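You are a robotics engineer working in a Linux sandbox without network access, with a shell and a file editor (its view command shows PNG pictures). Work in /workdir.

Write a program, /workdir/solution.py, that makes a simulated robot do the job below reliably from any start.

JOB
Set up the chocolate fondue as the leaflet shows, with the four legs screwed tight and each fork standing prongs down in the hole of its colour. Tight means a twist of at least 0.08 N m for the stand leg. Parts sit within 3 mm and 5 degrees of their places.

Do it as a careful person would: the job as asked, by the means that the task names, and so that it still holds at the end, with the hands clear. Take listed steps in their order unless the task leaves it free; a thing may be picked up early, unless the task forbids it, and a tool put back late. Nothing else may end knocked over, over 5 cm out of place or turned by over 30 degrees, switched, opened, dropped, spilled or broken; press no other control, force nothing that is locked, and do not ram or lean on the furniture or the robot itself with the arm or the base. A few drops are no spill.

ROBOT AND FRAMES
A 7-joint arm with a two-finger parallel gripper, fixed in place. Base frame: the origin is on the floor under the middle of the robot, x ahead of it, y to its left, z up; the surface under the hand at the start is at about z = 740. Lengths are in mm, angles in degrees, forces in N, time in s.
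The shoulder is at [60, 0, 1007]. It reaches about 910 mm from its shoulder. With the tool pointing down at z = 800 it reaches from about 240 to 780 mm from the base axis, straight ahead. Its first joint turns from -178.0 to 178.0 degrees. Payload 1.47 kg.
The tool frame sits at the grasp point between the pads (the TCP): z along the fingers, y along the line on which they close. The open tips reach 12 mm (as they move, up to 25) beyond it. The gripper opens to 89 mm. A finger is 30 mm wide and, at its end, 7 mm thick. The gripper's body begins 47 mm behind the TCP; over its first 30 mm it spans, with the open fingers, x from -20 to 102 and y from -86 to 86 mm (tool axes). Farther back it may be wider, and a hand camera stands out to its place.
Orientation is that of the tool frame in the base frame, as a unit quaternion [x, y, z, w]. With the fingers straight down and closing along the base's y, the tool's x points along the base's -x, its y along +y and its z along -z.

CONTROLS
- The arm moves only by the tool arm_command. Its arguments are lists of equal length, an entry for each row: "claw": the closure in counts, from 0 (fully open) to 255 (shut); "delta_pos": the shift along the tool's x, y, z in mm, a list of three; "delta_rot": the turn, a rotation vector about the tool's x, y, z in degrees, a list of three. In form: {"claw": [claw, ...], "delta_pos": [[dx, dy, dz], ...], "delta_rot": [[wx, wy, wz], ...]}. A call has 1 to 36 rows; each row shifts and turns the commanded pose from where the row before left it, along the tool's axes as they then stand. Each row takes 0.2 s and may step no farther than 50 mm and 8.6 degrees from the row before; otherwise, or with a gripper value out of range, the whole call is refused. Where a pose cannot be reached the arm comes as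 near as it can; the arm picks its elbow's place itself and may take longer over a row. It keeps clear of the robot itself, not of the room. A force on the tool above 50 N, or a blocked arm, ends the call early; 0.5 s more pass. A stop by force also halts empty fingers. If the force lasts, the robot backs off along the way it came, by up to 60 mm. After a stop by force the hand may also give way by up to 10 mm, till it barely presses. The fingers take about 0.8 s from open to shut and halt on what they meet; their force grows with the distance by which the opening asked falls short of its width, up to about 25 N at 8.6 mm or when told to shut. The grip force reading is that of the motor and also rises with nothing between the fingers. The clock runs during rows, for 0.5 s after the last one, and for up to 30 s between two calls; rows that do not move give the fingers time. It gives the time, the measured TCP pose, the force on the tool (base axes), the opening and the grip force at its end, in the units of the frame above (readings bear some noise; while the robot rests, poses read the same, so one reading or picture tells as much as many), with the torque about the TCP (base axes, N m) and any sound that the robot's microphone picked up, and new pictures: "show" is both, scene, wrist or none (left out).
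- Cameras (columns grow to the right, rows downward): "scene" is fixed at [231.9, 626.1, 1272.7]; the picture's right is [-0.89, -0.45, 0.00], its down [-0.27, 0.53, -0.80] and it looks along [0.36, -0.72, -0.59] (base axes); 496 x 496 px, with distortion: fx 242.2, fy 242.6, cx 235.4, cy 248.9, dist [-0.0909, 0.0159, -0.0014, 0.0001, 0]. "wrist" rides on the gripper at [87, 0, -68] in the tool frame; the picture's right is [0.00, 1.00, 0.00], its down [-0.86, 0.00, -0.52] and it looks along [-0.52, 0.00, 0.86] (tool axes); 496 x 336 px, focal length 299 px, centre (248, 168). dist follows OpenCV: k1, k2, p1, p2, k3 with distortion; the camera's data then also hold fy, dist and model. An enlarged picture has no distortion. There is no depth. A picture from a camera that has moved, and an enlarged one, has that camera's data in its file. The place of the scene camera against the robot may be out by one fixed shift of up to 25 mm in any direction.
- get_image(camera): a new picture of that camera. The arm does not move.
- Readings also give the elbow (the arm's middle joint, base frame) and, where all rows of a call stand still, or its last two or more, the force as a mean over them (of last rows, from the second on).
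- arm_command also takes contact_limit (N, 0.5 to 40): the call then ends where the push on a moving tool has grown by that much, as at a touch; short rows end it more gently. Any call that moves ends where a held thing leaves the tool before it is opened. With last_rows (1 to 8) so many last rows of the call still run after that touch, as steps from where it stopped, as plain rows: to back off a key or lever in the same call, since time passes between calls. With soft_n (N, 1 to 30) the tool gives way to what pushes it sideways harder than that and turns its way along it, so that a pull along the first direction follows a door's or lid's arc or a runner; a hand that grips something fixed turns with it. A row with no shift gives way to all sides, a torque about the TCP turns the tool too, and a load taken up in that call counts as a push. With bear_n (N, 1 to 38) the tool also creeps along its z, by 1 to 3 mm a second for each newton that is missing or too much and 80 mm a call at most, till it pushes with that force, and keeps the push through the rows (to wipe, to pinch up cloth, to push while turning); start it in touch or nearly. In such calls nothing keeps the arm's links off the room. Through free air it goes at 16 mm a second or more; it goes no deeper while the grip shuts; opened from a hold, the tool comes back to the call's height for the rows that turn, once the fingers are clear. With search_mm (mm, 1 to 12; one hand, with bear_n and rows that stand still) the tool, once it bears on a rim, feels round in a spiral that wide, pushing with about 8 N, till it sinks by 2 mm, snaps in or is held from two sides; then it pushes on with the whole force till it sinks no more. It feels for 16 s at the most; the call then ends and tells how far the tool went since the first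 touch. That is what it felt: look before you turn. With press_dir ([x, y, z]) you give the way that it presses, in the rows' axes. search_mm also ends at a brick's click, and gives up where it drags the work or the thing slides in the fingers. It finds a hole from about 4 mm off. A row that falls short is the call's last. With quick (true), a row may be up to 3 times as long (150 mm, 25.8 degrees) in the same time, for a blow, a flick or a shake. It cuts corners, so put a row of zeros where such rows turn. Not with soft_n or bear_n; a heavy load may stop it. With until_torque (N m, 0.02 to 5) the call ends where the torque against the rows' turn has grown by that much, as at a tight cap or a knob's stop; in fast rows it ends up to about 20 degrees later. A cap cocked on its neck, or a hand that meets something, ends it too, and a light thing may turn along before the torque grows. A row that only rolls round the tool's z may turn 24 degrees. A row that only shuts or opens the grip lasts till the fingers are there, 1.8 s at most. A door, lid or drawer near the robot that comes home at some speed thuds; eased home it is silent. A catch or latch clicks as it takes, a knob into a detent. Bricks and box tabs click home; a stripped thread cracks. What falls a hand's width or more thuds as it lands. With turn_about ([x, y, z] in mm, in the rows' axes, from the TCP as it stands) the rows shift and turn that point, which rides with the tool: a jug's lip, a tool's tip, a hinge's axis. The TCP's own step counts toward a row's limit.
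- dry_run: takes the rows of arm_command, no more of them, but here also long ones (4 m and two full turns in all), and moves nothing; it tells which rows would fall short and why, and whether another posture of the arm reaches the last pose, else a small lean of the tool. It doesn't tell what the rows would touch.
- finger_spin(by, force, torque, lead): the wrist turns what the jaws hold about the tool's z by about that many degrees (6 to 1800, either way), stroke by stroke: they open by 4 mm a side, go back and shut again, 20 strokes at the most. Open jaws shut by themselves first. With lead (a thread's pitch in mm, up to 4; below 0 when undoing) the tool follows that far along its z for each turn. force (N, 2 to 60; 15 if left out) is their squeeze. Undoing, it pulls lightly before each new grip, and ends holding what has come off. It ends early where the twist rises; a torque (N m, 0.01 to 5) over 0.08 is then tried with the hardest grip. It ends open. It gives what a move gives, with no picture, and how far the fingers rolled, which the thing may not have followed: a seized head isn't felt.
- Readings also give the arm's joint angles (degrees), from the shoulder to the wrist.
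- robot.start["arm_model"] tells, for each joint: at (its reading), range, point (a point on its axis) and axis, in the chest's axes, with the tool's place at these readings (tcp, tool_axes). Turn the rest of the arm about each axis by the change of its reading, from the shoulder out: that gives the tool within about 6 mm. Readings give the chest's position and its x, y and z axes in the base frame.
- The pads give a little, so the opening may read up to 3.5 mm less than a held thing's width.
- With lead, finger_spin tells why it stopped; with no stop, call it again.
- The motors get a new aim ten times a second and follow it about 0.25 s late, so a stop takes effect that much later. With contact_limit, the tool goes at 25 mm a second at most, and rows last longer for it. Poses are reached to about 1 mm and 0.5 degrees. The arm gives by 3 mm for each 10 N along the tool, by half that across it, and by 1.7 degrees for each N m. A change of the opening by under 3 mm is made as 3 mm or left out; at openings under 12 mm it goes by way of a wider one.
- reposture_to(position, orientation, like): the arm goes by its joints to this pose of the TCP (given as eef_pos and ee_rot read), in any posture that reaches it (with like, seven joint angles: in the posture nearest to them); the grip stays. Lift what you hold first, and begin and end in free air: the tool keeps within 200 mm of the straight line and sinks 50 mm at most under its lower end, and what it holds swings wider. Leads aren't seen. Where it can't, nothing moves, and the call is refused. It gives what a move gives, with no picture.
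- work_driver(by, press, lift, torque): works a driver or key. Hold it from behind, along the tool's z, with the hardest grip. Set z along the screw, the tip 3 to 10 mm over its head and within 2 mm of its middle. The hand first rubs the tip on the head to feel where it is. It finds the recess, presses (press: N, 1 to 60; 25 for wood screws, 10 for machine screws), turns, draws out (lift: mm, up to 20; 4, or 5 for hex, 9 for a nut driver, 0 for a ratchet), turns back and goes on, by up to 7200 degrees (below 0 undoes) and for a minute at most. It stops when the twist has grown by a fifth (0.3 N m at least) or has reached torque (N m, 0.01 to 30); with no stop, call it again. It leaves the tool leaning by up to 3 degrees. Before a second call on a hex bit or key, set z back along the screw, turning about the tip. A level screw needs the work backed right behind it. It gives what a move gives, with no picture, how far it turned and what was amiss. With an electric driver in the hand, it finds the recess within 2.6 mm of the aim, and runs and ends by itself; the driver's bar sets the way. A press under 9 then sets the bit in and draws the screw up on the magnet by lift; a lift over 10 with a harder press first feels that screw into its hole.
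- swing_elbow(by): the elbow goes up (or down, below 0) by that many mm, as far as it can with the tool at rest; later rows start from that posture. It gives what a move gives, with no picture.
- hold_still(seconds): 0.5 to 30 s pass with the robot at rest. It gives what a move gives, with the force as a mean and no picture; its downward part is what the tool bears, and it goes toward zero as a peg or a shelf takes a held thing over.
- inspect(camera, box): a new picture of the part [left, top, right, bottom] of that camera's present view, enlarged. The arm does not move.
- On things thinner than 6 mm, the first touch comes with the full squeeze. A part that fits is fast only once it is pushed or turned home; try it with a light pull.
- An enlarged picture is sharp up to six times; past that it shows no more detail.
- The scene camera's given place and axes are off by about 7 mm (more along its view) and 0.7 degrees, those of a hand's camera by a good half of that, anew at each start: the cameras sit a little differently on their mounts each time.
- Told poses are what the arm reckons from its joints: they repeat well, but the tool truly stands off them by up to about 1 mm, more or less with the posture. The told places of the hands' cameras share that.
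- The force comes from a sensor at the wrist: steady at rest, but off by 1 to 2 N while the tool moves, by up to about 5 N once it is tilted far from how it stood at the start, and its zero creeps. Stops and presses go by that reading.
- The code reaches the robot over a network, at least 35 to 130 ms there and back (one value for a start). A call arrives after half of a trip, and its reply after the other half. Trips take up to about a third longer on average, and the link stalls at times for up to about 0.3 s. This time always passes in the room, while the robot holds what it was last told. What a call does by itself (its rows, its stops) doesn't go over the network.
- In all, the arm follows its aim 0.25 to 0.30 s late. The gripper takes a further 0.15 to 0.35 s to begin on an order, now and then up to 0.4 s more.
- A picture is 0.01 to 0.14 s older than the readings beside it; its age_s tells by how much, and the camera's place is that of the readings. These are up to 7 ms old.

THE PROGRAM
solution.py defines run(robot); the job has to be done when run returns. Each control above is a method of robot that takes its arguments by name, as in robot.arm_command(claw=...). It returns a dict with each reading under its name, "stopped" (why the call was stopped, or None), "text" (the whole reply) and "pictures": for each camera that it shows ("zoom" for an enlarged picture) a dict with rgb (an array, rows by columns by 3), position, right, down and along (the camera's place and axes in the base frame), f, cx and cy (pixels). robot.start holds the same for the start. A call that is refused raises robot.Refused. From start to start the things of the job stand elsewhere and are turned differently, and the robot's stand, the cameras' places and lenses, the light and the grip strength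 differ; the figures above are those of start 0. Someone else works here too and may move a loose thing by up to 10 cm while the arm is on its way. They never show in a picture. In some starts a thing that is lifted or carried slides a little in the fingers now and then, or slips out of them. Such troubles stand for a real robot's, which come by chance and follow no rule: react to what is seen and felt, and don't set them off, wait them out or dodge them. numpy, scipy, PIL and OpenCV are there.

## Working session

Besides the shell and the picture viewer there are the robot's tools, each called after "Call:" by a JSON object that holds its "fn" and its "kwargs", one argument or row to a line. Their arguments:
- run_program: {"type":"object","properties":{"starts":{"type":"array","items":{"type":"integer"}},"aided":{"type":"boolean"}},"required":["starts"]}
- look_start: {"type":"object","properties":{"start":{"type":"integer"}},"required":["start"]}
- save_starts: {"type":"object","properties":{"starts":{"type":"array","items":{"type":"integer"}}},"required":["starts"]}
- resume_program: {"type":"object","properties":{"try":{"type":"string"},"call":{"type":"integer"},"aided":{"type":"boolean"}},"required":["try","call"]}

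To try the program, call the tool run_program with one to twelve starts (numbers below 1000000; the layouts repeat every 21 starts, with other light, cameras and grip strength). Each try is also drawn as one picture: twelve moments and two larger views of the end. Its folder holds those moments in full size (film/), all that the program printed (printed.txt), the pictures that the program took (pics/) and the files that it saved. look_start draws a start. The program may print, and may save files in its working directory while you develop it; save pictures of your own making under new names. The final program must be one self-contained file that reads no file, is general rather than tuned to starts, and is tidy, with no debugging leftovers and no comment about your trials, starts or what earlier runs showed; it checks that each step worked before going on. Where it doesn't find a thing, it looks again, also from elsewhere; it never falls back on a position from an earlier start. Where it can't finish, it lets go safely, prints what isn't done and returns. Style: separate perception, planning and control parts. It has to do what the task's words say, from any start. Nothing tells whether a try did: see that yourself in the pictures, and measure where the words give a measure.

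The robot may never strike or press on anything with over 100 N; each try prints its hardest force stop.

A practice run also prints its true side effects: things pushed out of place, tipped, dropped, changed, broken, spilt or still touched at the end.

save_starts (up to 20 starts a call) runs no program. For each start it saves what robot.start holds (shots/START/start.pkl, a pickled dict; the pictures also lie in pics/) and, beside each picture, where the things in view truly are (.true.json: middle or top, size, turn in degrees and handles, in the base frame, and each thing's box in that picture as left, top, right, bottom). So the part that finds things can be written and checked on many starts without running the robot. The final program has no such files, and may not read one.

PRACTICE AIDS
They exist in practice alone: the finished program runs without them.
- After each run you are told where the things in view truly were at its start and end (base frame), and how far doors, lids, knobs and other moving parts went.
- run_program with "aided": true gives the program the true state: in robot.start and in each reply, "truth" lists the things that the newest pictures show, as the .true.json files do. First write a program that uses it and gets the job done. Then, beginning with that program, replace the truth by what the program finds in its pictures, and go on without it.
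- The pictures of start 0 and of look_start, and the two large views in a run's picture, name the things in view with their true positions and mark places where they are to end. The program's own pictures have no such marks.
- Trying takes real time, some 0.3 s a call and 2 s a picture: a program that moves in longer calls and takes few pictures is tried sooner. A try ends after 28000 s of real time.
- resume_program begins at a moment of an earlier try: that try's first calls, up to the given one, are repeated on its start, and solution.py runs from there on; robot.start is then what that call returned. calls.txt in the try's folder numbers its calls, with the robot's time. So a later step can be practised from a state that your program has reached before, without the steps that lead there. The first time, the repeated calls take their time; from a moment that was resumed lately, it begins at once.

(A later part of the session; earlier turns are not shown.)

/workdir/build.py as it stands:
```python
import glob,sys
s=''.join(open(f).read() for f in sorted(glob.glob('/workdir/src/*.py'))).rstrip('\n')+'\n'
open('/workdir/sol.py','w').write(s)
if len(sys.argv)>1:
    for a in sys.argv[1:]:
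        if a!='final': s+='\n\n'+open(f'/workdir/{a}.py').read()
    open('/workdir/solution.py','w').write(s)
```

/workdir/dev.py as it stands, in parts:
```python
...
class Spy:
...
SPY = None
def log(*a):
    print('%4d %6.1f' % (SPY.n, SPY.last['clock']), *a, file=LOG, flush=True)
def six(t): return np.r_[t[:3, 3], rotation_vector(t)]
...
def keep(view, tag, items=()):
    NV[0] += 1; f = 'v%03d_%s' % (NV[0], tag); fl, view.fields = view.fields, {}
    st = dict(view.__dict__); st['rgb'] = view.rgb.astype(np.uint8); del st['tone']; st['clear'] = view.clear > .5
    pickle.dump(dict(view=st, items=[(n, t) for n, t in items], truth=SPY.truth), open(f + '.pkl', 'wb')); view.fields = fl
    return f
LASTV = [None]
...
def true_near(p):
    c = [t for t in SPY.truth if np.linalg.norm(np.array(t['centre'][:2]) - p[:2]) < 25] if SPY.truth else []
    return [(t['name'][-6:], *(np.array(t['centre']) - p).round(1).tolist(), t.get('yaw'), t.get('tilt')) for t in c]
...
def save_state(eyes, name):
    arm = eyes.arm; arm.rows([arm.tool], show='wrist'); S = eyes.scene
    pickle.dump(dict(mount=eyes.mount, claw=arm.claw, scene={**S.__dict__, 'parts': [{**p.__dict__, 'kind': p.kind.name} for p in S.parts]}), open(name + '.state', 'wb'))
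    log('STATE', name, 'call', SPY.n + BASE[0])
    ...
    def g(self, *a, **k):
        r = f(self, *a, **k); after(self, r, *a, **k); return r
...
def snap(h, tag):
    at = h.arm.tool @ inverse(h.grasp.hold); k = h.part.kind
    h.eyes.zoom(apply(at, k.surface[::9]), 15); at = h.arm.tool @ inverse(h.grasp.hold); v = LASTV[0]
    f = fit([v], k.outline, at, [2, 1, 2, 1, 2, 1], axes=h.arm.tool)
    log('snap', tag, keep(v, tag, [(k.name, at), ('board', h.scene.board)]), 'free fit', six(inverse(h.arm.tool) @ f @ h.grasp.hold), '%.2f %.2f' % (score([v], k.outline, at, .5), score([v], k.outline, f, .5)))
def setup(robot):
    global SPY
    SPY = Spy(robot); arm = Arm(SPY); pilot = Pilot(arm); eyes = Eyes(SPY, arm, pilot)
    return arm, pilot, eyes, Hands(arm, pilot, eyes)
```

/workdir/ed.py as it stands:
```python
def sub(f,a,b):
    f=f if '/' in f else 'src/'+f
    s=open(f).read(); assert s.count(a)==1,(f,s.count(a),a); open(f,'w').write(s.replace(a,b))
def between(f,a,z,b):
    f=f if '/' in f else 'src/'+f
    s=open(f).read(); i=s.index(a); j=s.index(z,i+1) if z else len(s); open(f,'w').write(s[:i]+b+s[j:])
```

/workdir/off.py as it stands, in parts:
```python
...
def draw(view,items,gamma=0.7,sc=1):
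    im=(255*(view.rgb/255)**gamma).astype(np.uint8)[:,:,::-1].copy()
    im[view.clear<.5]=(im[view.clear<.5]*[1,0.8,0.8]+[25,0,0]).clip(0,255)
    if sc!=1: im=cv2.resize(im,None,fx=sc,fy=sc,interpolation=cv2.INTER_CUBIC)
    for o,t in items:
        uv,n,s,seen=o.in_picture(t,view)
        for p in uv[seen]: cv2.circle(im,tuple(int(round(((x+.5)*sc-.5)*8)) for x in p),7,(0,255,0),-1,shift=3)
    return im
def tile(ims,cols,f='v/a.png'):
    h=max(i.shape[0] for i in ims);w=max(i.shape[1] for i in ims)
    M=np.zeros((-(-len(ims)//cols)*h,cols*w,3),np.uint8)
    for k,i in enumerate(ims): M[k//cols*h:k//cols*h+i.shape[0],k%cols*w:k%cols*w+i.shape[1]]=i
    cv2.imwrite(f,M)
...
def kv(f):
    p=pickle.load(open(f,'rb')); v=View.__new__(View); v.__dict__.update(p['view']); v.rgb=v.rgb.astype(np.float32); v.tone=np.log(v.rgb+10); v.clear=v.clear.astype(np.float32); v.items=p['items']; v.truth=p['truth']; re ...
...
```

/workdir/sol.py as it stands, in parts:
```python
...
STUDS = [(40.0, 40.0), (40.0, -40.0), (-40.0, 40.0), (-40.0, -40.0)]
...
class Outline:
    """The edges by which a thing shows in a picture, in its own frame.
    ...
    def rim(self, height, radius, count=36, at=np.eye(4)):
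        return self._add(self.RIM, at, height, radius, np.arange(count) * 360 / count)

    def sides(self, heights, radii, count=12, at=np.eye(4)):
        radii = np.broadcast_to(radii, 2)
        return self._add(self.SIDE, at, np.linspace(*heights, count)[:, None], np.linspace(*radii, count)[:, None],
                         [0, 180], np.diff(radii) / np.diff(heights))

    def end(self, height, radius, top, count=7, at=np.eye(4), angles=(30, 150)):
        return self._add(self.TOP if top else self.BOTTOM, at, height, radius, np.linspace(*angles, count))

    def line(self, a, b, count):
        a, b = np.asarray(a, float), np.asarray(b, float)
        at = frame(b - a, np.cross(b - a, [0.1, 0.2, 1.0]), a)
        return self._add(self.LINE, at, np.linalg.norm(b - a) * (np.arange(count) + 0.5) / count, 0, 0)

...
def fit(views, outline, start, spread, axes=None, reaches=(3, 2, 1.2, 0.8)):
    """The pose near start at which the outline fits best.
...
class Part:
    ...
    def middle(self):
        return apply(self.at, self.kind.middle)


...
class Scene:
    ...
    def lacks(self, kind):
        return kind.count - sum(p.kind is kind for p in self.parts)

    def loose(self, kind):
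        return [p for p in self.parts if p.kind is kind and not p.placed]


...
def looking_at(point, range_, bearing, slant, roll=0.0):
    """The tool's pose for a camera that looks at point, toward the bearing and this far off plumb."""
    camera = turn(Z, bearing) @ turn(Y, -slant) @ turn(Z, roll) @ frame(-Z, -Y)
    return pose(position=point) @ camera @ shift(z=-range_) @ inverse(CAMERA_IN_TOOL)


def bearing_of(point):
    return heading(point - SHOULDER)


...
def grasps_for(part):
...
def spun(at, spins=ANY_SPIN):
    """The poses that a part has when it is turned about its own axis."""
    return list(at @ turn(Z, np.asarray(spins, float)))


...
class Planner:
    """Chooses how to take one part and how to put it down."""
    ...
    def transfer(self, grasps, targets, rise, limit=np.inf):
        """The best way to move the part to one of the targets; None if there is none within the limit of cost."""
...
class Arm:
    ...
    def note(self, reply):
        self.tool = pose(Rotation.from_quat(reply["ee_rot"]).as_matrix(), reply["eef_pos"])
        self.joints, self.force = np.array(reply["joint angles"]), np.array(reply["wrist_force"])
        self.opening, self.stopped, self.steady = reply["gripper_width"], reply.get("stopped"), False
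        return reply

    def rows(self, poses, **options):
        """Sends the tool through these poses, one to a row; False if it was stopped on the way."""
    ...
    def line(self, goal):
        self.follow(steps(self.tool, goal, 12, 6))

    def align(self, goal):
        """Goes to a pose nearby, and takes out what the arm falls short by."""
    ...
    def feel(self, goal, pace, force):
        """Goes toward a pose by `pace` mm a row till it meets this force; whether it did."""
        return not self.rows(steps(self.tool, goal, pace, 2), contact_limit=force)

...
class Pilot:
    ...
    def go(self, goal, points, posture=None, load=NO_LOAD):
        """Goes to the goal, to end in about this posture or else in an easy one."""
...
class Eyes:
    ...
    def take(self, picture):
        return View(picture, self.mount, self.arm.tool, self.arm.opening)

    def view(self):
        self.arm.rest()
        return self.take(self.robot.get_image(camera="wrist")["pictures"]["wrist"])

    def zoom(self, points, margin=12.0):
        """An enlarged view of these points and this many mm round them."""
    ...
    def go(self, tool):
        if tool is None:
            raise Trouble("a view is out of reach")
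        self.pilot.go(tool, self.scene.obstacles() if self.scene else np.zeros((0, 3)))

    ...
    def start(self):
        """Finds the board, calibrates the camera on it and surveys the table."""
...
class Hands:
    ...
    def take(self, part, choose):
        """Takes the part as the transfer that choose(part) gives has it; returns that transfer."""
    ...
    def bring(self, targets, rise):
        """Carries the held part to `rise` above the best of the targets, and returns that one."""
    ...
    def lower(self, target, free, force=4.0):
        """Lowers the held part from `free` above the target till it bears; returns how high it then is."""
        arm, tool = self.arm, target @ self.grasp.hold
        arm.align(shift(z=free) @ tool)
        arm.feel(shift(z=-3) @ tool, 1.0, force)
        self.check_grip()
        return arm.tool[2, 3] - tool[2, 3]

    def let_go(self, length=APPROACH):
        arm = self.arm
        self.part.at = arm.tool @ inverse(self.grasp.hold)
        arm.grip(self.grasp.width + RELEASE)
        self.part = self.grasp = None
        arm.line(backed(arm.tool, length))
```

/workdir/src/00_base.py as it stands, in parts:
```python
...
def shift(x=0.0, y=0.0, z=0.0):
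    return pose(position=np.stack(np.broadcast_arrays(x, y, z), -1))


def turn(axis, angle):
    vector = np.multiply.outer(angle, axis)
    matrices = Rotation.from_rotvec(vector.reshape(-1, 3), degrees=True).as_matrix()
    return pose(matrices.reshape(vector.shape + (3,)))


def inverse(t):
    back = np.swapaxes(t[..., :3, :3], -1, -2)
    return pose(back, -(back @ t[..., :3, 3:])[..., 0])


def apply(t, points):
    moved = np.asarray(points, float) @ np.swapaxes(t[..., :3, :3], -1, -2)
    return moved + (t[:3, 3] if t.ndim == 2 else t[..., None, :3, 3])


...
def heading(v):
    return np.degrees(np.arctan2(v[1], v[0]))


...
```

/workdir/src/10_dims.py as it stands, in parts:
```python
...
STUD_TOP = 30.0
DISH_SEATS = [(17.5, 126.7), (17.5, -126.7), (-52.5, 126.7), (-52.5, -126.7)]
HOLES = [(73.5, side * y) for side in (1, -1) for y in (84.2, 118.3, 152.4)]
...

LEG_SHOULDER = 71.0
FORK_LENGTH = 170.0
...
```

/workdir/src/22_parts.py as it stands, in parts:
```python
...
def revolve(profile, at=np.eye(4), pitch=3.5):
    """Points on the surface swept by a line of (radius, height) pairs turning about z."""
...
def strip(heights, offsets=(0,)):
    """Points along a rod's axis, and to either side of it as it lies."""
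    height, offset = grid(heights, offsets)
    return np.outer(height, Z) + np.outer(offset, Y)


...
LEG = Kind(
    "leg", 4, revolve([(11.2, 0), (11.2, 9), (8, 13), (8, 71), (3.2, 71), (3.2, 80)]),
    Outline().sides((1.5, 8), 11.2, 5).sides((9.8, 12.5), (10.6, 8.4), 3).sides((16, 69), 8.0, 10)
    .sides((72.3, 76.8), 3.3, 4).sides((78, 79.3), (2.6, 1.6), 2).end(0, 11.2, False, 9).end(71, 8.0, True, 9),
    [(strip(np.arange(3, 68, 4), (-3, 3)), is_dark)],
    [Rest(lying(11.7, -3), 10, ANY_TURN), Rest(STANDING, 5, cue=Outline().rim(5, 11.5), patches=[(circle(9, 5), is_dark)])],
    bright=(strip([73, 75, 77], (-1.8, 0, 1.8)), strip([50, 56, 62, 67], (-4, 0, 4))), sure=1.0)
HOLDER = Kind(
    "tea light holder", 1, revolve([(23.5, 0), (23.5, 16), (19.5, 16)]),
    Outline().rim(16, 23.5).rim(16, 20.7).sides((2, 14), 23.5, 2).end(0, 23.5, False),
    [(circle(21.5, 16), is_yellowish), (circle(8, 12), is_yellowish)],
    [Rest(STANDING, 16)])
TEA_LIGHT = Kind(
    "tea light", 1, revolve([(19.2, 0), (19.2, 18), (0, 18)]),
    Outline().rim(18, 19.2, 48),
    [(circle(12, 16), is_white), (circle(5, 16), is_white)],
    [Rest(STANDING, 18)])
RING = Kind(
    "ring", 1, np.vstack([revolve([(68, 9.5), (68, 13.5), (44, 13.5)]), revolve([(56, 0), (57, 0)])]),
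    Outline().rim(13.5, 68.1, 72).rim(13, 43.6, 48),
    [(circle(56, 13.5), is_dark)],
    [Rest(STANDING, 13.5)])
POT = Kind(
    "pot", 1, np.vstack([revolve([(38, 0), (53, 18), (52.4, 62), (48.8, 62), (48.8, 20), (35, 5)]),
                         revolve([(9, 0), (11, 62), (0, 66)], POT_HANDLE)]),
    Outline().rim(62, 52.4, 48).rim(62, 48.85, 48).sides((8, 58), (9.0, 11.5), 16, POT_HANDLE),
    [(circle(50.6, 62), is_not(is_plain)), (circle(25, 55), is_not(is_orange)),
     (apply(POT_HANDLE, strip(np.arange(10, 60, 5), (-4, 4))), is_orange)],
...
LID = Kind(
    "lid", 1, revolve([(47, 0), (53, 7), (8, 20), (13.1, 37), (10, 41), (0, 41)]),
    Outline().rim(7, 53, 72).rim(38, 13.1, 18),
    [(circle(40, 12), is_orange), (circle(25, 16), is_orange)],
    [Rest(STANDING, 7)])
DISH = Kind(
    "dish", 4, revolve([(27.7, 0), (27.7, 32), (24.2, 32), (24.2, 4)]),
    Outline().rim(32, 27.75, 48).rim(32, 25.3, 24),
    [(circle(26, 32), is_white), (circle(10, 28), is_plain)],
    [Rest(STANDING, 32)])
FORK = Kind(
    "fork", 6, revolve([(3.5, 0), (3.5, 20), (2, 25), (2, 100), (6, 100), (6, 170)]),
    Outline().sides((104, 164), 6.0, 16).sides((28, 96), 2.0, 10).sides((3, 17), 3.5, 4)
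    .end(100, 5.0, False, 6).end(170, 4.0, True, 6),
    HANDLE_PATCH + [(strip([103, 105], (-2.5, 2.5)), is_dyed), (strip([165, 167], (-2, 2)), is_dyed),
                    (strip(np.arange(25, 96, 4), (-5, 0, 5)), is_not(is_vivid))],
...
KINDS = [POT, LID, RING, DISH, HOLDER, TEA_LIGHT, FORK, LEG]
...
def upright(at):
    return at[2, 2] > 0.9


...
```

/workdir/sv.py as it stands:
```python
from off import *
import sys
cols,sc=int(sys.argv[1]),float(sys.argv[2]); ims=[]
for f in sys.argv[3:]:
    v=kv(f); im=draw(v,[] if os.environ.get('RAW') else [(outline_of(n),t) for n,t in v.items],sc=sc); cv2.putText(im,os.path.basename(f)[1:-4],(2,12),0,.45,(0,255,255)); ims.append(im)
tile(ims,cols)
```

View /workdir/v/a.png

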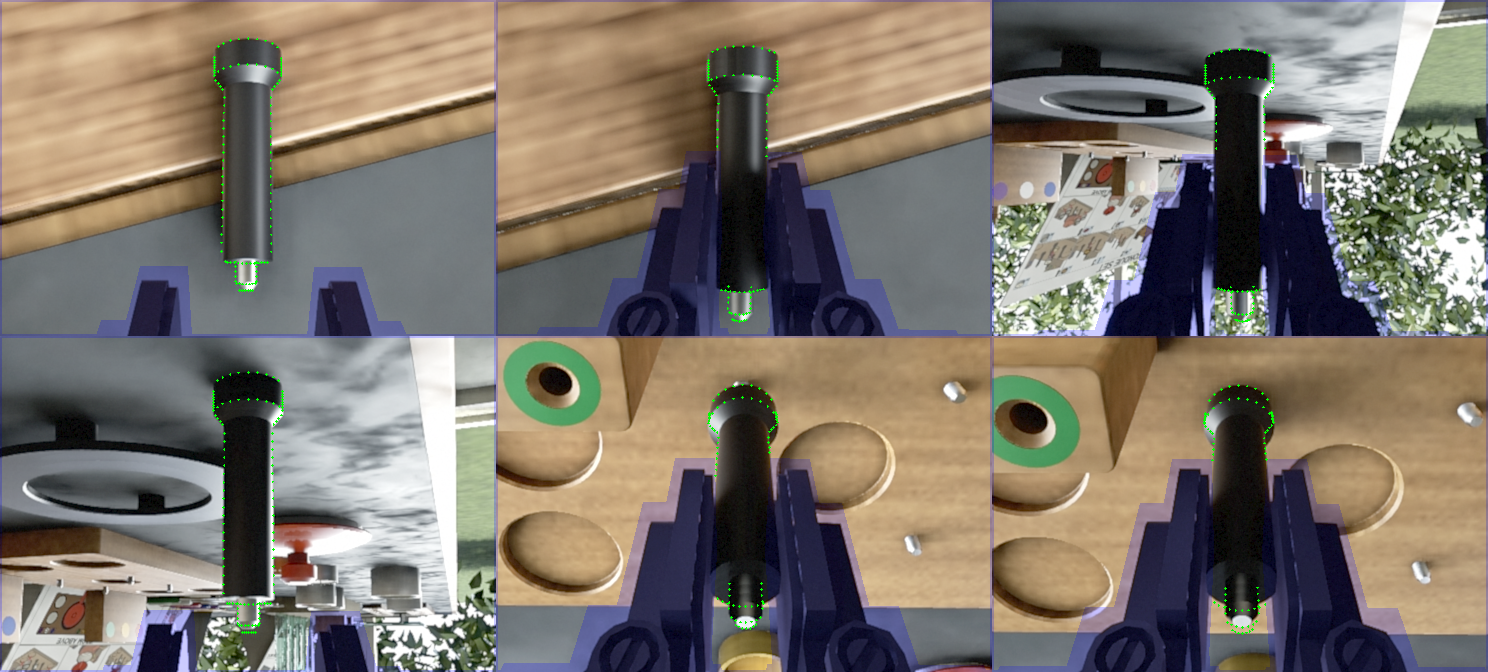

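```bash
cd /workdir && python3 - <<'EOF'
from off import *
ims=[]
for n in (7,8):
    v=kv(glob.glob(f'runs/012_start0/v0{n:02d}*')[0]); at=shift(458,-300,740)@turn(Z,-59)
    o=Outline().rim(13.4,68,72).rim(9,68,72).rim(13.4,43.6,48)
    for x,y in STUDS: o.sides((1,8),6,4,shift(x,y)).end(0,6,False,7,shift(x,y))
    at=fit([v],o,at,[1,1,1,.3,.3,1])
    ims.append(draw(v,[(o,at)],.6,3)[100:600,:760]); print(at[:3,3],heading(at[:3,0]))
tile(ims,2)
EOF
```

```text
[ 458.38 -300.92  740.37] -57.949167399219405
[ 458.37 -299.39  740.41] -60.39258482594095
```

View /workdir/v/a.png

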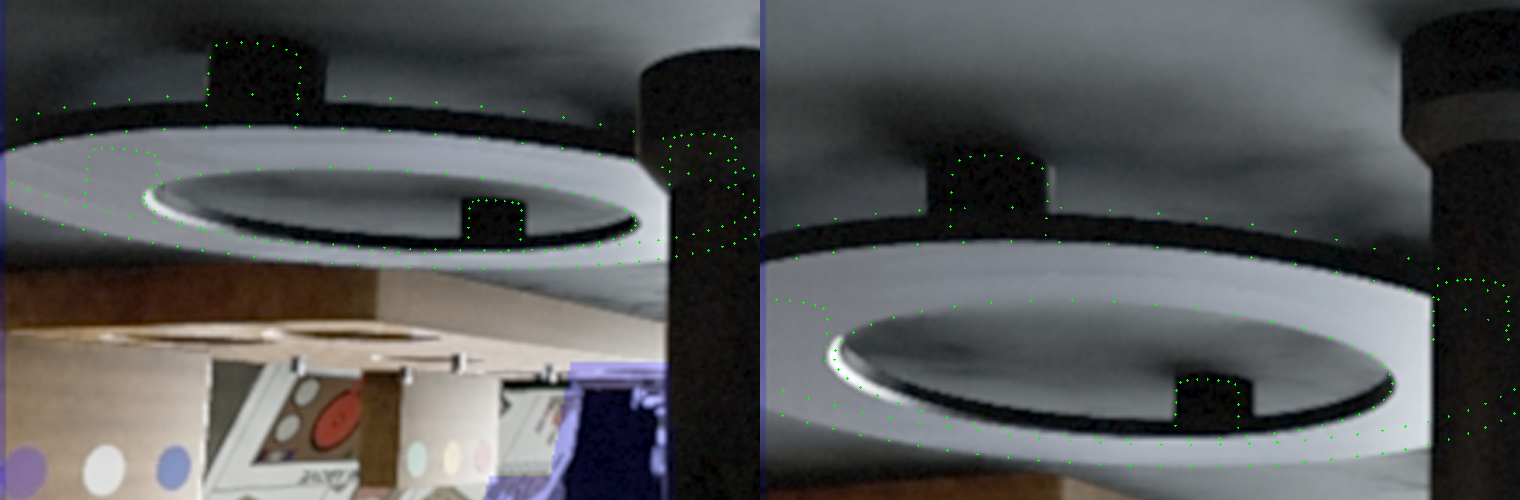

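```bash
cd /workdir && python3 - <<'EOF'
from ed import *
sub('22_parts.py',"revolve([(11.2, 0), (11.2, 9), (8, 13), (8, 71), (3.2, 71), (3.2, 80)])","revolve([(11.2, 0), (11.2, 9), (8, 13.4), (8, 70), (3.3, 70), (3.3, 79.5)])")
sub('22_parts.py',"""    Outline().sides((1.5, 8), 11.2, 5).sides((9.8, 12.5), (10.6, 8.4), 3).sides((16, 69), 8.0, 10)
    .sides((72.3, 76.8), 3.3, 4).sides((78, 79.3), (2.6, 1.6), 2).end(0, 11.2, False, 9).end(71, 8.0, True, 9),""","""    Outline().sides((1.5, 8), 11.25, 5).sides((9.7, 12.7), (10.7, 8.35), 3).sides((16, 68), 7.82, 10)
    .sides((71.5, 76.5), 3.35, 4).end(79.4, 2.3, True, 5).end(0, 11.25, False, 9).end(70.2, 7.82, True, 9),""")
sub('22_parts.py',"strip([73, 75, 77], (-1.8, 0, 1.8)), strip([50, 56, 62, 67], (-4, 0, 4))","strip([72.5, 74.5, 76.5], (-1.8, 0, 1.8)), strip([50, 56, 62, 66], (-4, 0, 4))")
sub('10_dims.py',"LEG_SHOULDER = 71.0","LEG_SHOULDER = 70.0")
EOF
cat > e3.py <<'EOF'
def move(h, part, T, rise, free, G=None, deep=3, go=True):
    S = h.scene; arm = h.arm
    t0 = time.process_time()
    pl = h.take(part, lambda p: Planner(S, p).transfer(G or grasps_for(p), T, rise)); log('cpu %.1f' % (time.process_time() - t0))
    t = h.bring([pl.target], rise); snap(h, 'over'); keep(h.eyes.view(), 'wide', [(part.kind.name, arm.tool @ inverse(h.grasp.hold)), ('board', S.board)])
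    if not go: return t
    tool = t @ h.grasp.hold; arm.align(shift(z=free) @ tool); arm.feel(shift(z=-deep) @ tool, 1.0 if free < 30 else 2.0, 4.0); log('contact %.1f' % (arm.tool[2, 3] - tool[2, 3]), arm.opening, arm.joints.round())
    snap(h, 'on'); h.let_go(); h.eyes.zoom(apply(part.at, part.kind.surface[::9]), 15); keep(LASTV[0], 'after', [(part.kind.name, part.at), ('board', S.board)])
    log('after', part.middle, true_near(part.middle)); part.placed = True
def run(robot):
    arm, pilot, eyes, h = setup(robot); n = int(os.getcwd().split('start')[-1])
    eyes.start(); S = eyes.scene; B = S.board
    log('board', six(S.board), 'mount', six(eyes.mount), [ (k.name, S.lacks(k)) for k in KINDS if S.lacks(k)])
    save_state(eyes, 'a')
    try:
      if n == 10:
        leg = [p for p in S.loose(LEG) if upright(p.at)][0]
        stud = S.board @ shift(*STUDS[0], STUD_TOP)
        pl = h.take(leg, lambda p: Planner(S, p).transfer([g for g in grasps_for(p) if g.cost == 0], spun(stud), 15))
        t = h.bring([pl.target], 15); snap(h, 'over')
        for off in ((0, 0), (2, 0), (0, -3.5), (1, 1)):
            arm.line(shift(z=5) @ arm.tool); h.lower(shift(*off) @ t, 3); p0 = arm.tool[:3, 3]
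            arm.rows([arm.tool] * 3, bear_n=6, search_mm=4); log('search', off, arm.tool[:3, 3] - p0, (arm.tool - t @ h.grasp.hold)[:3, 3], arm.force)
        save_state(eyes, 'c'); z = arm.tool[2, 3]
        for i in range(3):
            arm.note(SPY.finger_spin(by=1800, lead=1.0, torque=0.15)); log(arm.tool[2, 3] - z, arm.opening, arm.joints)
            eyes.zoom(apply(stud, LEG.surface[::9]), 15); keep(LASTV[0], 'spun', [('leg', stud @ shift(z=-8))])
            if 'rolled: 1800' not in SPY.last['text'] and i: break
      if n == 1:
        move(h, S.loose(HOLDER)[0], spun(B @ shift(z=16)), 25, 9)
        move(h, S.loose(TEA_LIGHT)[0], spun(B @ shift(z=18)), 30, 17)
        move(h, S.loose(DISH)[0], spun(B @ shift(*DISH_SEATS[0], 15)), 25, 10)
        d = S.loose(DISH)[0]; move(h, d, spun(B @ shift(*DISH_SEATS[2], 15)), 25, 10, [g for g in grasps_for(d) if g.width < 20])
      if n == 2:
        for i in (0, 3, 1):
            f = min(S.loose(FORK), key=lambda p: p.middle[1])
            move(h, f, spun(B @ shift(*HOLES[i], 30)), 70, 58, deep=10)
      if n == 4:
        r = S.loose(RING)[0]; yaw = [t for t in robot.start['truth'] if t['name'] == 'pot ring'][0]['yaw']; r.at = shift(*r.at[:3, 3]) @ turn(Z, yaw)
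        for slant, db in ((55, 0), (65, 0), (72, 40)):
            try: eyes.go(looking_at(r.middle, 260, bearing_of(r.middle) + db, slant, 180)); eyes.zoom(apply(r.at, RING.surface[::9]), 5); keep(LASTV[0], 'ring', [('ring', r.at)])
            except Trouble as e: log(e)
        move(h, r, spun(B @ shift(z=22), (0, 90, 180, 270)), 25, 12)
        p = S.loose(POT)[0]; move(h, p, [B @ shift(z=30) @ turn(Z, 180)], 30, 12, deep=12)
        move(h, S.loose(LID)[0], spun(p.at @ shift(z=57)), 25, 10, deep=6)
    except Exception: log(traceback.format_exc()[-600:])
EOF
python3 build.py dev e3
```

```text
(no output)
```

Call:
{"fn": "run_program", "kwargs": {
  "starts": [10,1,2,4],
  "aided": true
}}

```text
start 10: the program ran to its end; ended at 135 s after 77 calls; force stops 0; side effects: none; picture: runs/013_start10/film.png
truly, at the start (base frame, mm): fondue board middle [498.0, 400.0, 782.0], turned -45.0 degrees; tea light holder middle [359.0, 337.0, 748.0], turned -120.0 degrees; tea light middle [426.0, 283.0, 749.0], turned -50.0 degrees; pot ring middle [546.0, 28.0, 747.0], turned 142.0 degrees; fondue pot middle [781.0, 228.0, 771.0], turned 18.0 degrees; fondue pot lid middle [400.0, 139.0, 760.0], turned 178.0 degrees; dipping dish middle [272.0, 275.0, 756.0], turned 180.0 degrees; dipping dish middle [247.0, 427.0, 756.0], turned 7.0 degrees; dipping dish middle [117.0, 466.0, 756.0], turned 163.0 degrees; dipping dish middle [40.0, 559.0, 756.0], turned 167.0 degrees; fondue fork middle [258.0, 622.0, 764.0], turned -35.0 degrees; fondue fork middle [165.0, 688.0, 764.0], turned -35.0 degrees; fondue fork middle [320.0, 579.0, 764.0], turned -35.0 degrees; fondue fork middle [227.0, 644.0, 764.0], turned -35.0 degrees; fondue fork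 middle [289.0, 600.0, 764.0], turned -35.0 degrees; fondue fork middle [196.0, 666.0, 764.0], turned -35.0 degrees
truly, at the end (base frame, mm): fondue board middle [498.0, 400.0, 782.0], turned -45.0 degrees; tea light holder middle [359.0, 337.0, 748.0], turned -120.0 degrees; tea light middle [426.0, 283.0, 749.0], turned -50.0 degrees; pot ring middle [546.0, 28.0, 747.0], turned 142.0 degrees; fondue pot middle [781.0, 228.0, 771.0], turned 18.0 degrees; fondue pot lid middle [400.0, 139.0, 760.0], turned 178.0 degrees; dipping dish middle [272.0, 275.0, 756.0], turned 180.0 degrees; dipping dish middle [247.0, 427.0, 756.0], turned 7.0 degrees; dipping dish middle [117.0, 466.0, 756.0], turned 163.0 degrees; dipping dish middle [40.0, 559.0, 756.0], turned 167.0 degrees; fondue fork middle [258.0, 622.0, 764.0], turned -35.0 degrees; fondue fork middle [165.0, 688.0, 764.0], turned -35.0 degrees; fondue fork middle [320.0, 579.0, 764.0], turned -35.0 degrees; fondue fork middle [227.0, 644.0, 764.0], turned -35.0 degrees; fondue fork middle [289.0, 600.0, 764.0], turned -35.0 degrees; fondue fork middle [196.0, 666.0, 764.0], turned -35.0 degrees

start 1: the program ran to its end; ended at 160 s after 96 calls; force stops 0; side effects: none; picture: runs/013_start1/film.png
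truly, at the start (base frame, mm): fondue board middle [538.0, 344.0, 782.0], turned -46.0 degrees; tea light holder middle [357.0, 166.0, 748.0], turned 67.0 degrees; tea light middle [270.0, 250.0, 749.0], turned 145.0 degrees; pot ring middle [591.0, -7.0, 747.0], turned 36.0 degrees; fondue pot middle [799.0, 185.0, 771.0], turned 140.0 degrees; fondue pot lid middle [477.0, 128.0, 760.0], turned -54.0 degrees; dipping dish middle [375.0, 274.0, 756.0], turned -170.0 degrees; dipping dish middle [312.0, 342.0, 756.0], turned 36.0 degrees; dipping dish middle [223.0, 470.0, 756.0], turned 80.0 degrees; dipping dish middle [102.0, 461.0, 756.0], turned 131.0 degrees; fondue fork middle [341.0, 555.0, 764.0], turned -43.0 degrees; fondue fork middle [257.0, 633.0, 764.0], turned -43.0 degrees; fondue fork middle [397.0, 504.0, 764.0], turned -43.0 degrees; fondue fork middle [313.0, 581.0, 764.0], turned -43.0 degrees; fondue fork middle [369.0, 530.0, 764.0], turned -43.0 degrees; fondue fork middle [285.0, 607.0, 764.0], turned -43.0 degrees
truly, at the end (base frame, mm): fondue board middle [538.0, 344.0, 782.0], turned -46.0 degrees; tea light holder middle [538.0, 343.0, 764.0], turned 66.0 degrees; tea light middle [270.0, 250.0, 749.0], turned 145.0 degrees; pot ring middle [591.0, -7.0, 747.0], turned 36.0 degrees; fondue pot middle [799.0, 185.0, 771.0], turned 140.0 degrees; fondue pot lid middle [477.0, 128.0, 760.0], turned -54.0 degrees; dipping dish middle [375.0, 274.0, 756.0], turned -170.0 degrees; dipping dish middle [312.0, 342.0, 756.0], turned 36.0 degrees; dipping dish middle [223.0, 470.0, 756.0], turned 80.0 degrees; dipping dish middle [102.0, 461.0, 756.0], turned 131.0 degrees; fondue fork middle [341.0, 555.0, 764.0], turned -43.0 degrees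; fondue fork middle [257.0, 633.0, 764.0], turned -43.0 degrees; fondue fork middle [397.0, 504.0, 764.0], turned -43.0 degrees; fondue fork middle [313.0, 581.0, 764.0], turned -43.0 degrees; fondue fork middle [369.0, 530.0, 764.0], turned -43.0 degrees; fondue fork middle [285.0, 607.0, 764.0], turned -43.0 degrees

start 2: the program ran to its end; ended at 172 s after 91 calls; force stops 0; side effects: none; picture: runs/013_start2/film.png
truly, at the start (base frame, mm): fondue board middle [654.0, 31.0, 782.0], turned -91.0 degrees; tea light holder middle [379.0, 26.0, 748.0], turned 50.0 degrees; tea light middle [493.0, 223.0, 749.0], turned 105.0 degrees; pot ring middle [404.0, -263.0, 747.0], turned -110.0 degrees; fondue pot middle [691.0, -259.0, 771.0], turned 130.0 degrees; fondue pot lid middle [423.0, -98.0, 760.0], turned -174.0 degrees; dipping dish middle [360.0, 358.0, 756.0], turned 139.0 degrees; dipping dish middle [469.0, 42.0, 756.0], turned -47.0 degrees; dipping dish middle [455.0, 302.0, 756.0], turned 165.0 degrees; dipping dish middle [428.0, 515.0, 756.0], turned -96.0 degrees; fondue fork middle [637.0, 354.0, 764.0], turned -84.0 degrees; fondue fork middle [626.0, 468.0, 764.0], turned -84.0 degrees; fondue fork middle [645.0, 278.0, 764.0], turned -84.0 degrees; fondue fork middle [634.0, 392.0, 764.0], turned -84.0 degrees; fondue fork middle [641.0, 316.0, 764.0], turned -84.0 degrees; fondue fork middle [630.0, 430.0, 764.0], turned -84.0 degrees
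truly, at the end (base frame, mm): fondue board middle [654.0, 31.0, 782.0], turned -91.0 degrees; tea light middle [493.0, 223.0, 749.0], turned 105.0 degrees; pot ring middle [404.0, -263.0, 747.0], turned -110.0 degrees; fondue pot middle [691.0, -259.0, 771.0], turned 130.0 degrees; dipping dish middle [360.0, 358.0, 756.0], turned 139.0 degrees; dipping dish middle [469.0, 42.0, 756.0], turned -47.0 degrees; dipping dish middle [455.0, 302.0, 756.0], turned 165.0 degrees; dipping dish middle [428.0, 515.0, 756.0], turned -96.0 degrees; fondue fork middle [637.0, 354.0, 764.0], turned -84.0 degrees; fondue fork middle [626.0, 468.0, 764.0], turned -84.0 degrees; fondue fork middle [731.0, 114.0, 849.0], turned -93.0 degrees; fondue fork middle [634.0, 392.0, 764.0], turned -84.0 degrees; fondue fork middle [641.0, 316.0, 764.0], turned -84.0 degrees; fondue fork middle [630.0, 430.0, 764.0], turned -84.0 degrees; stand leg middle [471.0, -412.0, 749.0], turned -112.0 degrees; stand leg middle [552.0, -373.0, 749.0], turned -52.0 degrees

start 4: the program ran to its end; ended at 292 s after 168 calls; force stops 0; side effects: none; picture: runs/013_start4/film.png
truly, at the start (base frame, mm): fondue board middle [498.0, 400.0, 782.0], turned -45.0 degrees; tea light holder middle [336.0, 182.0, 748.0], turned -144.0 degrees; tea light middle [306.0, 361.0, 749.0], turned -124.0 degrees; pot ring middle [593.0, 118.0, 747.0], turned -55.0 degrees; fondue pot middle [805.0, 249.0, 771.0], turned 78.0 degrees; fondue pot lid middle [467.0, 191.0, 760.0], turned -135.0 degrees; dipping dish middle [205.0, 384.0, 756.0], turned 120.0 degrees; dipping dish middle [365.0, 301.0, 756.0], turned 148.0 degrees; dipping dish middle [189.0, 482.0, 756.0], turned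 -51.0 degrees; dipping dish middle [75.0, 481.0, 756.0], turned 144.0 degrees; fondue fork middle [287.0, 627.0, 764.0], turned -49.0 degrees; fondue fork middle [212.0, 713.0, 764.0], turned -49.0 degrees; fondue fork middle [337.0, 569.0, 764.0], turned -49.0 degrees; fondue fork middle [262.0, 655.0, 764.0], turned -49.0 degrees; fondue fork middle [312.0, 598.0, 764.0], turned -49.0 degrees; fondue fork middle [237.0, 684.0, 764.0], turned -49.0 degrees
truly, at the end (base frame, mm): fondue board middle [498.0, 400.0, 782.0], turned -45.0 degrees; tea light holder middle [336.0, 182.0, 748.0], turned -144.0 degrees; tea light middle [306.0, 361.0, 749.0], turned -124.0 degrees; pot ring middle [498.0, 400.0, 769.0], turned -46.0 degrees; fondue pot middle [475.0, 377.0, 793.0], turned -45.0 degrees; fondue pot lid middle [499.0, 401.0, 837.0], turned -121.0 degrees; dipping dish middle [205.0, 384.0, 756.0], turned 120.0 degrees; dipping dish middle [365.0, 301.0, 756.0], turned 148.0 degrees; dipping dish middle [189.0, 482.0, 756.0], turned -51.0 degrees; dipping dish middle [75.0, 481.0, 756.0], turned 144.0 degrees; fondue fork middle [287.0, 627.0, 764.0], turned -49.0 degrees; fondue fork middle [212.0, 713.0, 764.0], turned -49.0 degrees; fondue fork middle [337.0, 569.0, 764.0], turned -49.0 degrees; fondue fork middle [262.0, 655.0, 764.0], turned -49.0 degrees; fondue fork middle [312.0, 598.0, 764.0], turned -49.0 degrees; fondue fork middle [237.0, 684.0, 764.0], turned -49.0 degrees
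```

```bash
cd /workdir && cat > lg.sh <<'EOF'
#!/bin/bash
for d in "$@"; do echo "== $d"; sed -n '/board \[/,$p' runs/$d/log.txt | grep -v 'reposture True\|stopped in row.*by as much' | cut -c1-${W:-260}; done
EOF
chmod +x lg.sh; grep -h 'locate leg' runs/013_start10/log.txt | cut -c1-110; ./lg.sh 013_start10 013_start1 013_start2 013_start4
```

```text
  58  109.5 locate leg False 0.00 [727.9  41.7 779.8] moved [0. 0. 0.] 0.0 v001_loc
  61  112.2 locate leg True 0.59 [769.4  67.5 749.6] moved [ 0.4 -0.1  0. ] 0.8 v002_loc
  64  117.4 locate leg True 0.34 [649.2 470.6 749.6] moved [-4.4  1.7  0. ] -2.5 v003_loc
  67  121.8 locate leg True 0.52 [652.5 170.5 749.6] moved [-2. -1.  0.] -1.7 v004_loc
  70  126.6 locate leg False 0.05 [539.7 515.1 749.6] moved [0. 0. 0.] 0.0 v005_loc
  73  131.0 locate leg False 0.12 [262.9 524.8 749.6] moved [0. 0. 0.] 0.0 v006_loc
  76  133.6 locate leg False 0.17 [287.1 503.7 749.6] moved [0. 0. 0.] 0.0 v007_loc
== 013_start10
  76  133.6 board [498.3 399.7 740.1   0.    0.   44.7] mount [-1.4 -3.9 -3.3  0.3  0.1 -0.2] [('leg', 1)]
  77  134.6 STATE a call 77
  77  134.6 Traceback (most recent call last):
  File "solution.py", line 1731, in run
    leg = [p for p in S.loose(LEG) if upright(p.at)][0]
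          ~~~~~~~~~~~~~~~~~~~~~~~~~~~~~~~~~~~~~~~~~~^^^
IndexError: list index out of range

== 013_start1
  68  123.3 board [537.  343.2 739.5   0.    0.   44.3] mount [ 1.4  0.3  3.4  0.7 -0.6 -0.3] []
  69  124.2 STATE a call 69
  73  131.6 locate tea light holder True 0.76 [357.5 165.5 748. ] moved [ 1.6 -0.8  0. ] 0.0 v006_loc
  81  143.2 took tea light holder c43 w47 h8 ln82 sk0 cam-1 tilt7 width 46.5 [ 0.  -0.2  0.2] [ 38.   4.  -9. 148.   1.  35.  -1.]
  81  143.2 cpu 0.9
  84  147.9 snap over v007_over free fit [-0.9  1.1  1.1  0.2 -0.9 -0.1] 0.37 0.62
  90  154.9 contact 0.4 46.5 [38. 41. -4. 87.  4. 60.  4.]
  92  156.0 snap on v009_on free fit [-0.7  0.8  0.9  0.2 -0.2 -0.1] 0.47 0.61
  96  160.1 after [537.1 343.1 763.9] [(' board', 0.9, 0.9, 18.1, -46.0, 0), ('holder', 0.9, -0.1, 0.1, 66.0, 0)]
  96  160.1 
  File "solution.py", line 1745, in run
    move(h, S.loose(TEA_LIGHT)[0], spun(B @ shift(z=18)), 30, 17)
    ~~~~^^^^^^^^^^^^^^^^^^^^^^^^^^^^^^^^^^^^^^^^^^^^^^^^^^^^^^^^^
  File "solution.py", line 1718, in move
    pl = h.take(part, lambda p: Planner(S, p).transfer(G or grasps_for(p), T, rise)); log('cpu %.1f' % (time.process_time() - t0))
  File "solution.py", line 1700, in g
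    r = f(self, *a, **k); after(self, r, *a, **k); return r
  File "solution.py", line 1581, in take
    arm.grip(plan.grasp.opening)
             ^^^^^^^^^^
AttributeError: 'NoneType' object has no attribute 'grasp'

== 013_start2
  64  117.7 board [653.4  30.1 739.9   0.    0.   -1.3] mount [ 0.3  3.1 -5.5 -0.2 -0.5  0.6] []
  65  118.7 STATE a call 65
  69  131.5 locate fork True 0.47 [646.7 278.  764. ] moved [ 2.5 -0.4  0. ] 0.2 v005_loc
  77  142.9 took fork c67 w12 h124 ln6 sk0 cam+1 tilt84 width 12.2 [0.  0.1 0.1] [18. 62.  6. 53.  4. 69. 14.]
  77  142.9 cpu 3.6
  80  151.1 snap over v006_over free fit [-2.7 -0.1  1.5  0.1  0.7  0.5] 0.34 0.55
  84  161.4 contact -4.4 11.5 [ 80. 103. -85. 124.  -0. -37. 103.]
  86  162.4 snap on v008_on free fit [-2.3 -0.2  1.2  0.1  0.6  0.5] 0.23 0.36
  90  166.7 after [729.  112.5 850.5] [('e fork', 2.0, 1.5, -1.5, -93.0, 3)]
  91  171.7 ove
    pl = h.take(part, lambda p: Planner(S, p).transfer(G or grasps_for(p), T, rise)); log('cpu %.1f' % (time.process_time() - t0))
  File "solution.py", line 1700, in g
    r = f(self, *a, **k); after(self, r, *a, **k); return r
  File "solution.py", line 1582, in take
    self.pilot.go(backed(plan.grasp.entry(part.at), APPROACH), self.scene.obstacles(), plan.posture)
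    ~~~~~~~~~~~~~^^^^^^^^^^^^^^^^^^^^^^^^^^^^^^^^^^^^^^^^^^^^^^^^^^^^^^^^^^^^^^^^^^^^^^^^^^^^^^^^^^^
  File "solution.py", line 1426, in go
    raise Trouble("there is no clear way")
<run_path>.Trouble: there is no clear way

== 013_start4
  70  131.1 board [498.1 398.6 739.2   0.    0.   44.6] mount [-3.7  4.3 -4.2  0.5  0.1 -0.3] []
  71  132.1 STATE a call 71
  91  183.3 locate ring True 0.57 [592.5 116.6 746.8] moved [1.3 0.5 0. ] 0.0 v009_loc
  98  193.8 took ring c32 w27 h2 ln90 sk0 cam+0 tilt0 width 26.4 [ 1.4 -0.3 -0.1] [ 19.  28.  -1. 116.   0.  36. -17.]
  98  193.8 cpu 2.1
 101  200.2 snap over v010_over free fit [-0.2 -0.9  0.1  0.4 -0.8  0.1] 0.24 0.38
 105  206.1 contact 0.9 26.4 [40. 36.  9. 97. -7. 47.  8.]
 107  207.1 snap on v012_on free fit [-0.2 -1.  -0.5  0.3 -0.4  0. ] 0.26 0.40
 111  211.3 after [498.5 398.7 769.1] [(' board', -0.5, 1.3, 12.9, -45.0, 0), ('t ring', -0.5, 1.3, -0.1, -46.0, 0)]
 115  218.2 locate pot True 0.73 [803.9 248.4 771. ] moved [-1.2  0.1  0. ] 0.8 v014_loc
 125  231.4 took pot c29 w6 h33 ln90 sk0 cam+0 tilt0 width 8.0 [0.3 0.1 0.1] [ 13.  63.  15.  48. -14.  70. -83.]
 125  231.4 cpu 1.1
 128  239.2 snap over v015_over free fit [-1.2  0.3  1.3  0.4  0.4 -0.3] 0.15 0.24
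 134  248.7 contact -5.9 8.0 [45. 41. -1. 83.  0. 57. 60.]
 136  249.8 snap on v017_on free fit [ 0.2 -0.1  1.2 -0.2 -0.6  1.1] 0.11 0.19
 140  254.3 after [474.4 375.4 794.7] [('ue pot', 0.6, 1.6, -1.7, -45.0, 0)]
 144  260.6 locate lid True 0.59 [465.1 189.8 760.5] moved [-0.8 -0.7  0. ] 0.0 v019_loc
 154  274.0 took lid c5 w26 h24 ln90 sk0 cam+0 tilt0 width 25.6 [ 0.6 -0.5  0.3] [ 24.  13.   1. 133.  -0.  34.  -4.]
 154  274.0 cpu 1.1
 157  279.2 snap over v020_over free fit [ 2.4 -0.5 -0.9 -0.  -0.8 -0. ] 0.47 0.65
 162  286.8 contact -3.3 25.6 [35. 29.  9. 94. -5. 57.  1.]
 164  287.9 snap on v022_on free fit [ 3.1 -1.2 -0.7 -0.1 -1.  -0. ] 0.32 0.59
 168  292.3 after [497.4 398.  837.8] [(' board', 0.6, 2.0, -55.8, -45.0, 0), ('t ring', 0.6, 2.0, -68.8, -46.0, 0), ('ot lid', 1.6, 3.0, -0.8, -121.0, 0)]
```

```bash
cd /workdir && python3 sv.py 4 0.85 $(ls runs/013_start4/v*.pkl | tail -18 | grep -v 'v012\|v022')
```

```text
(no output)
```

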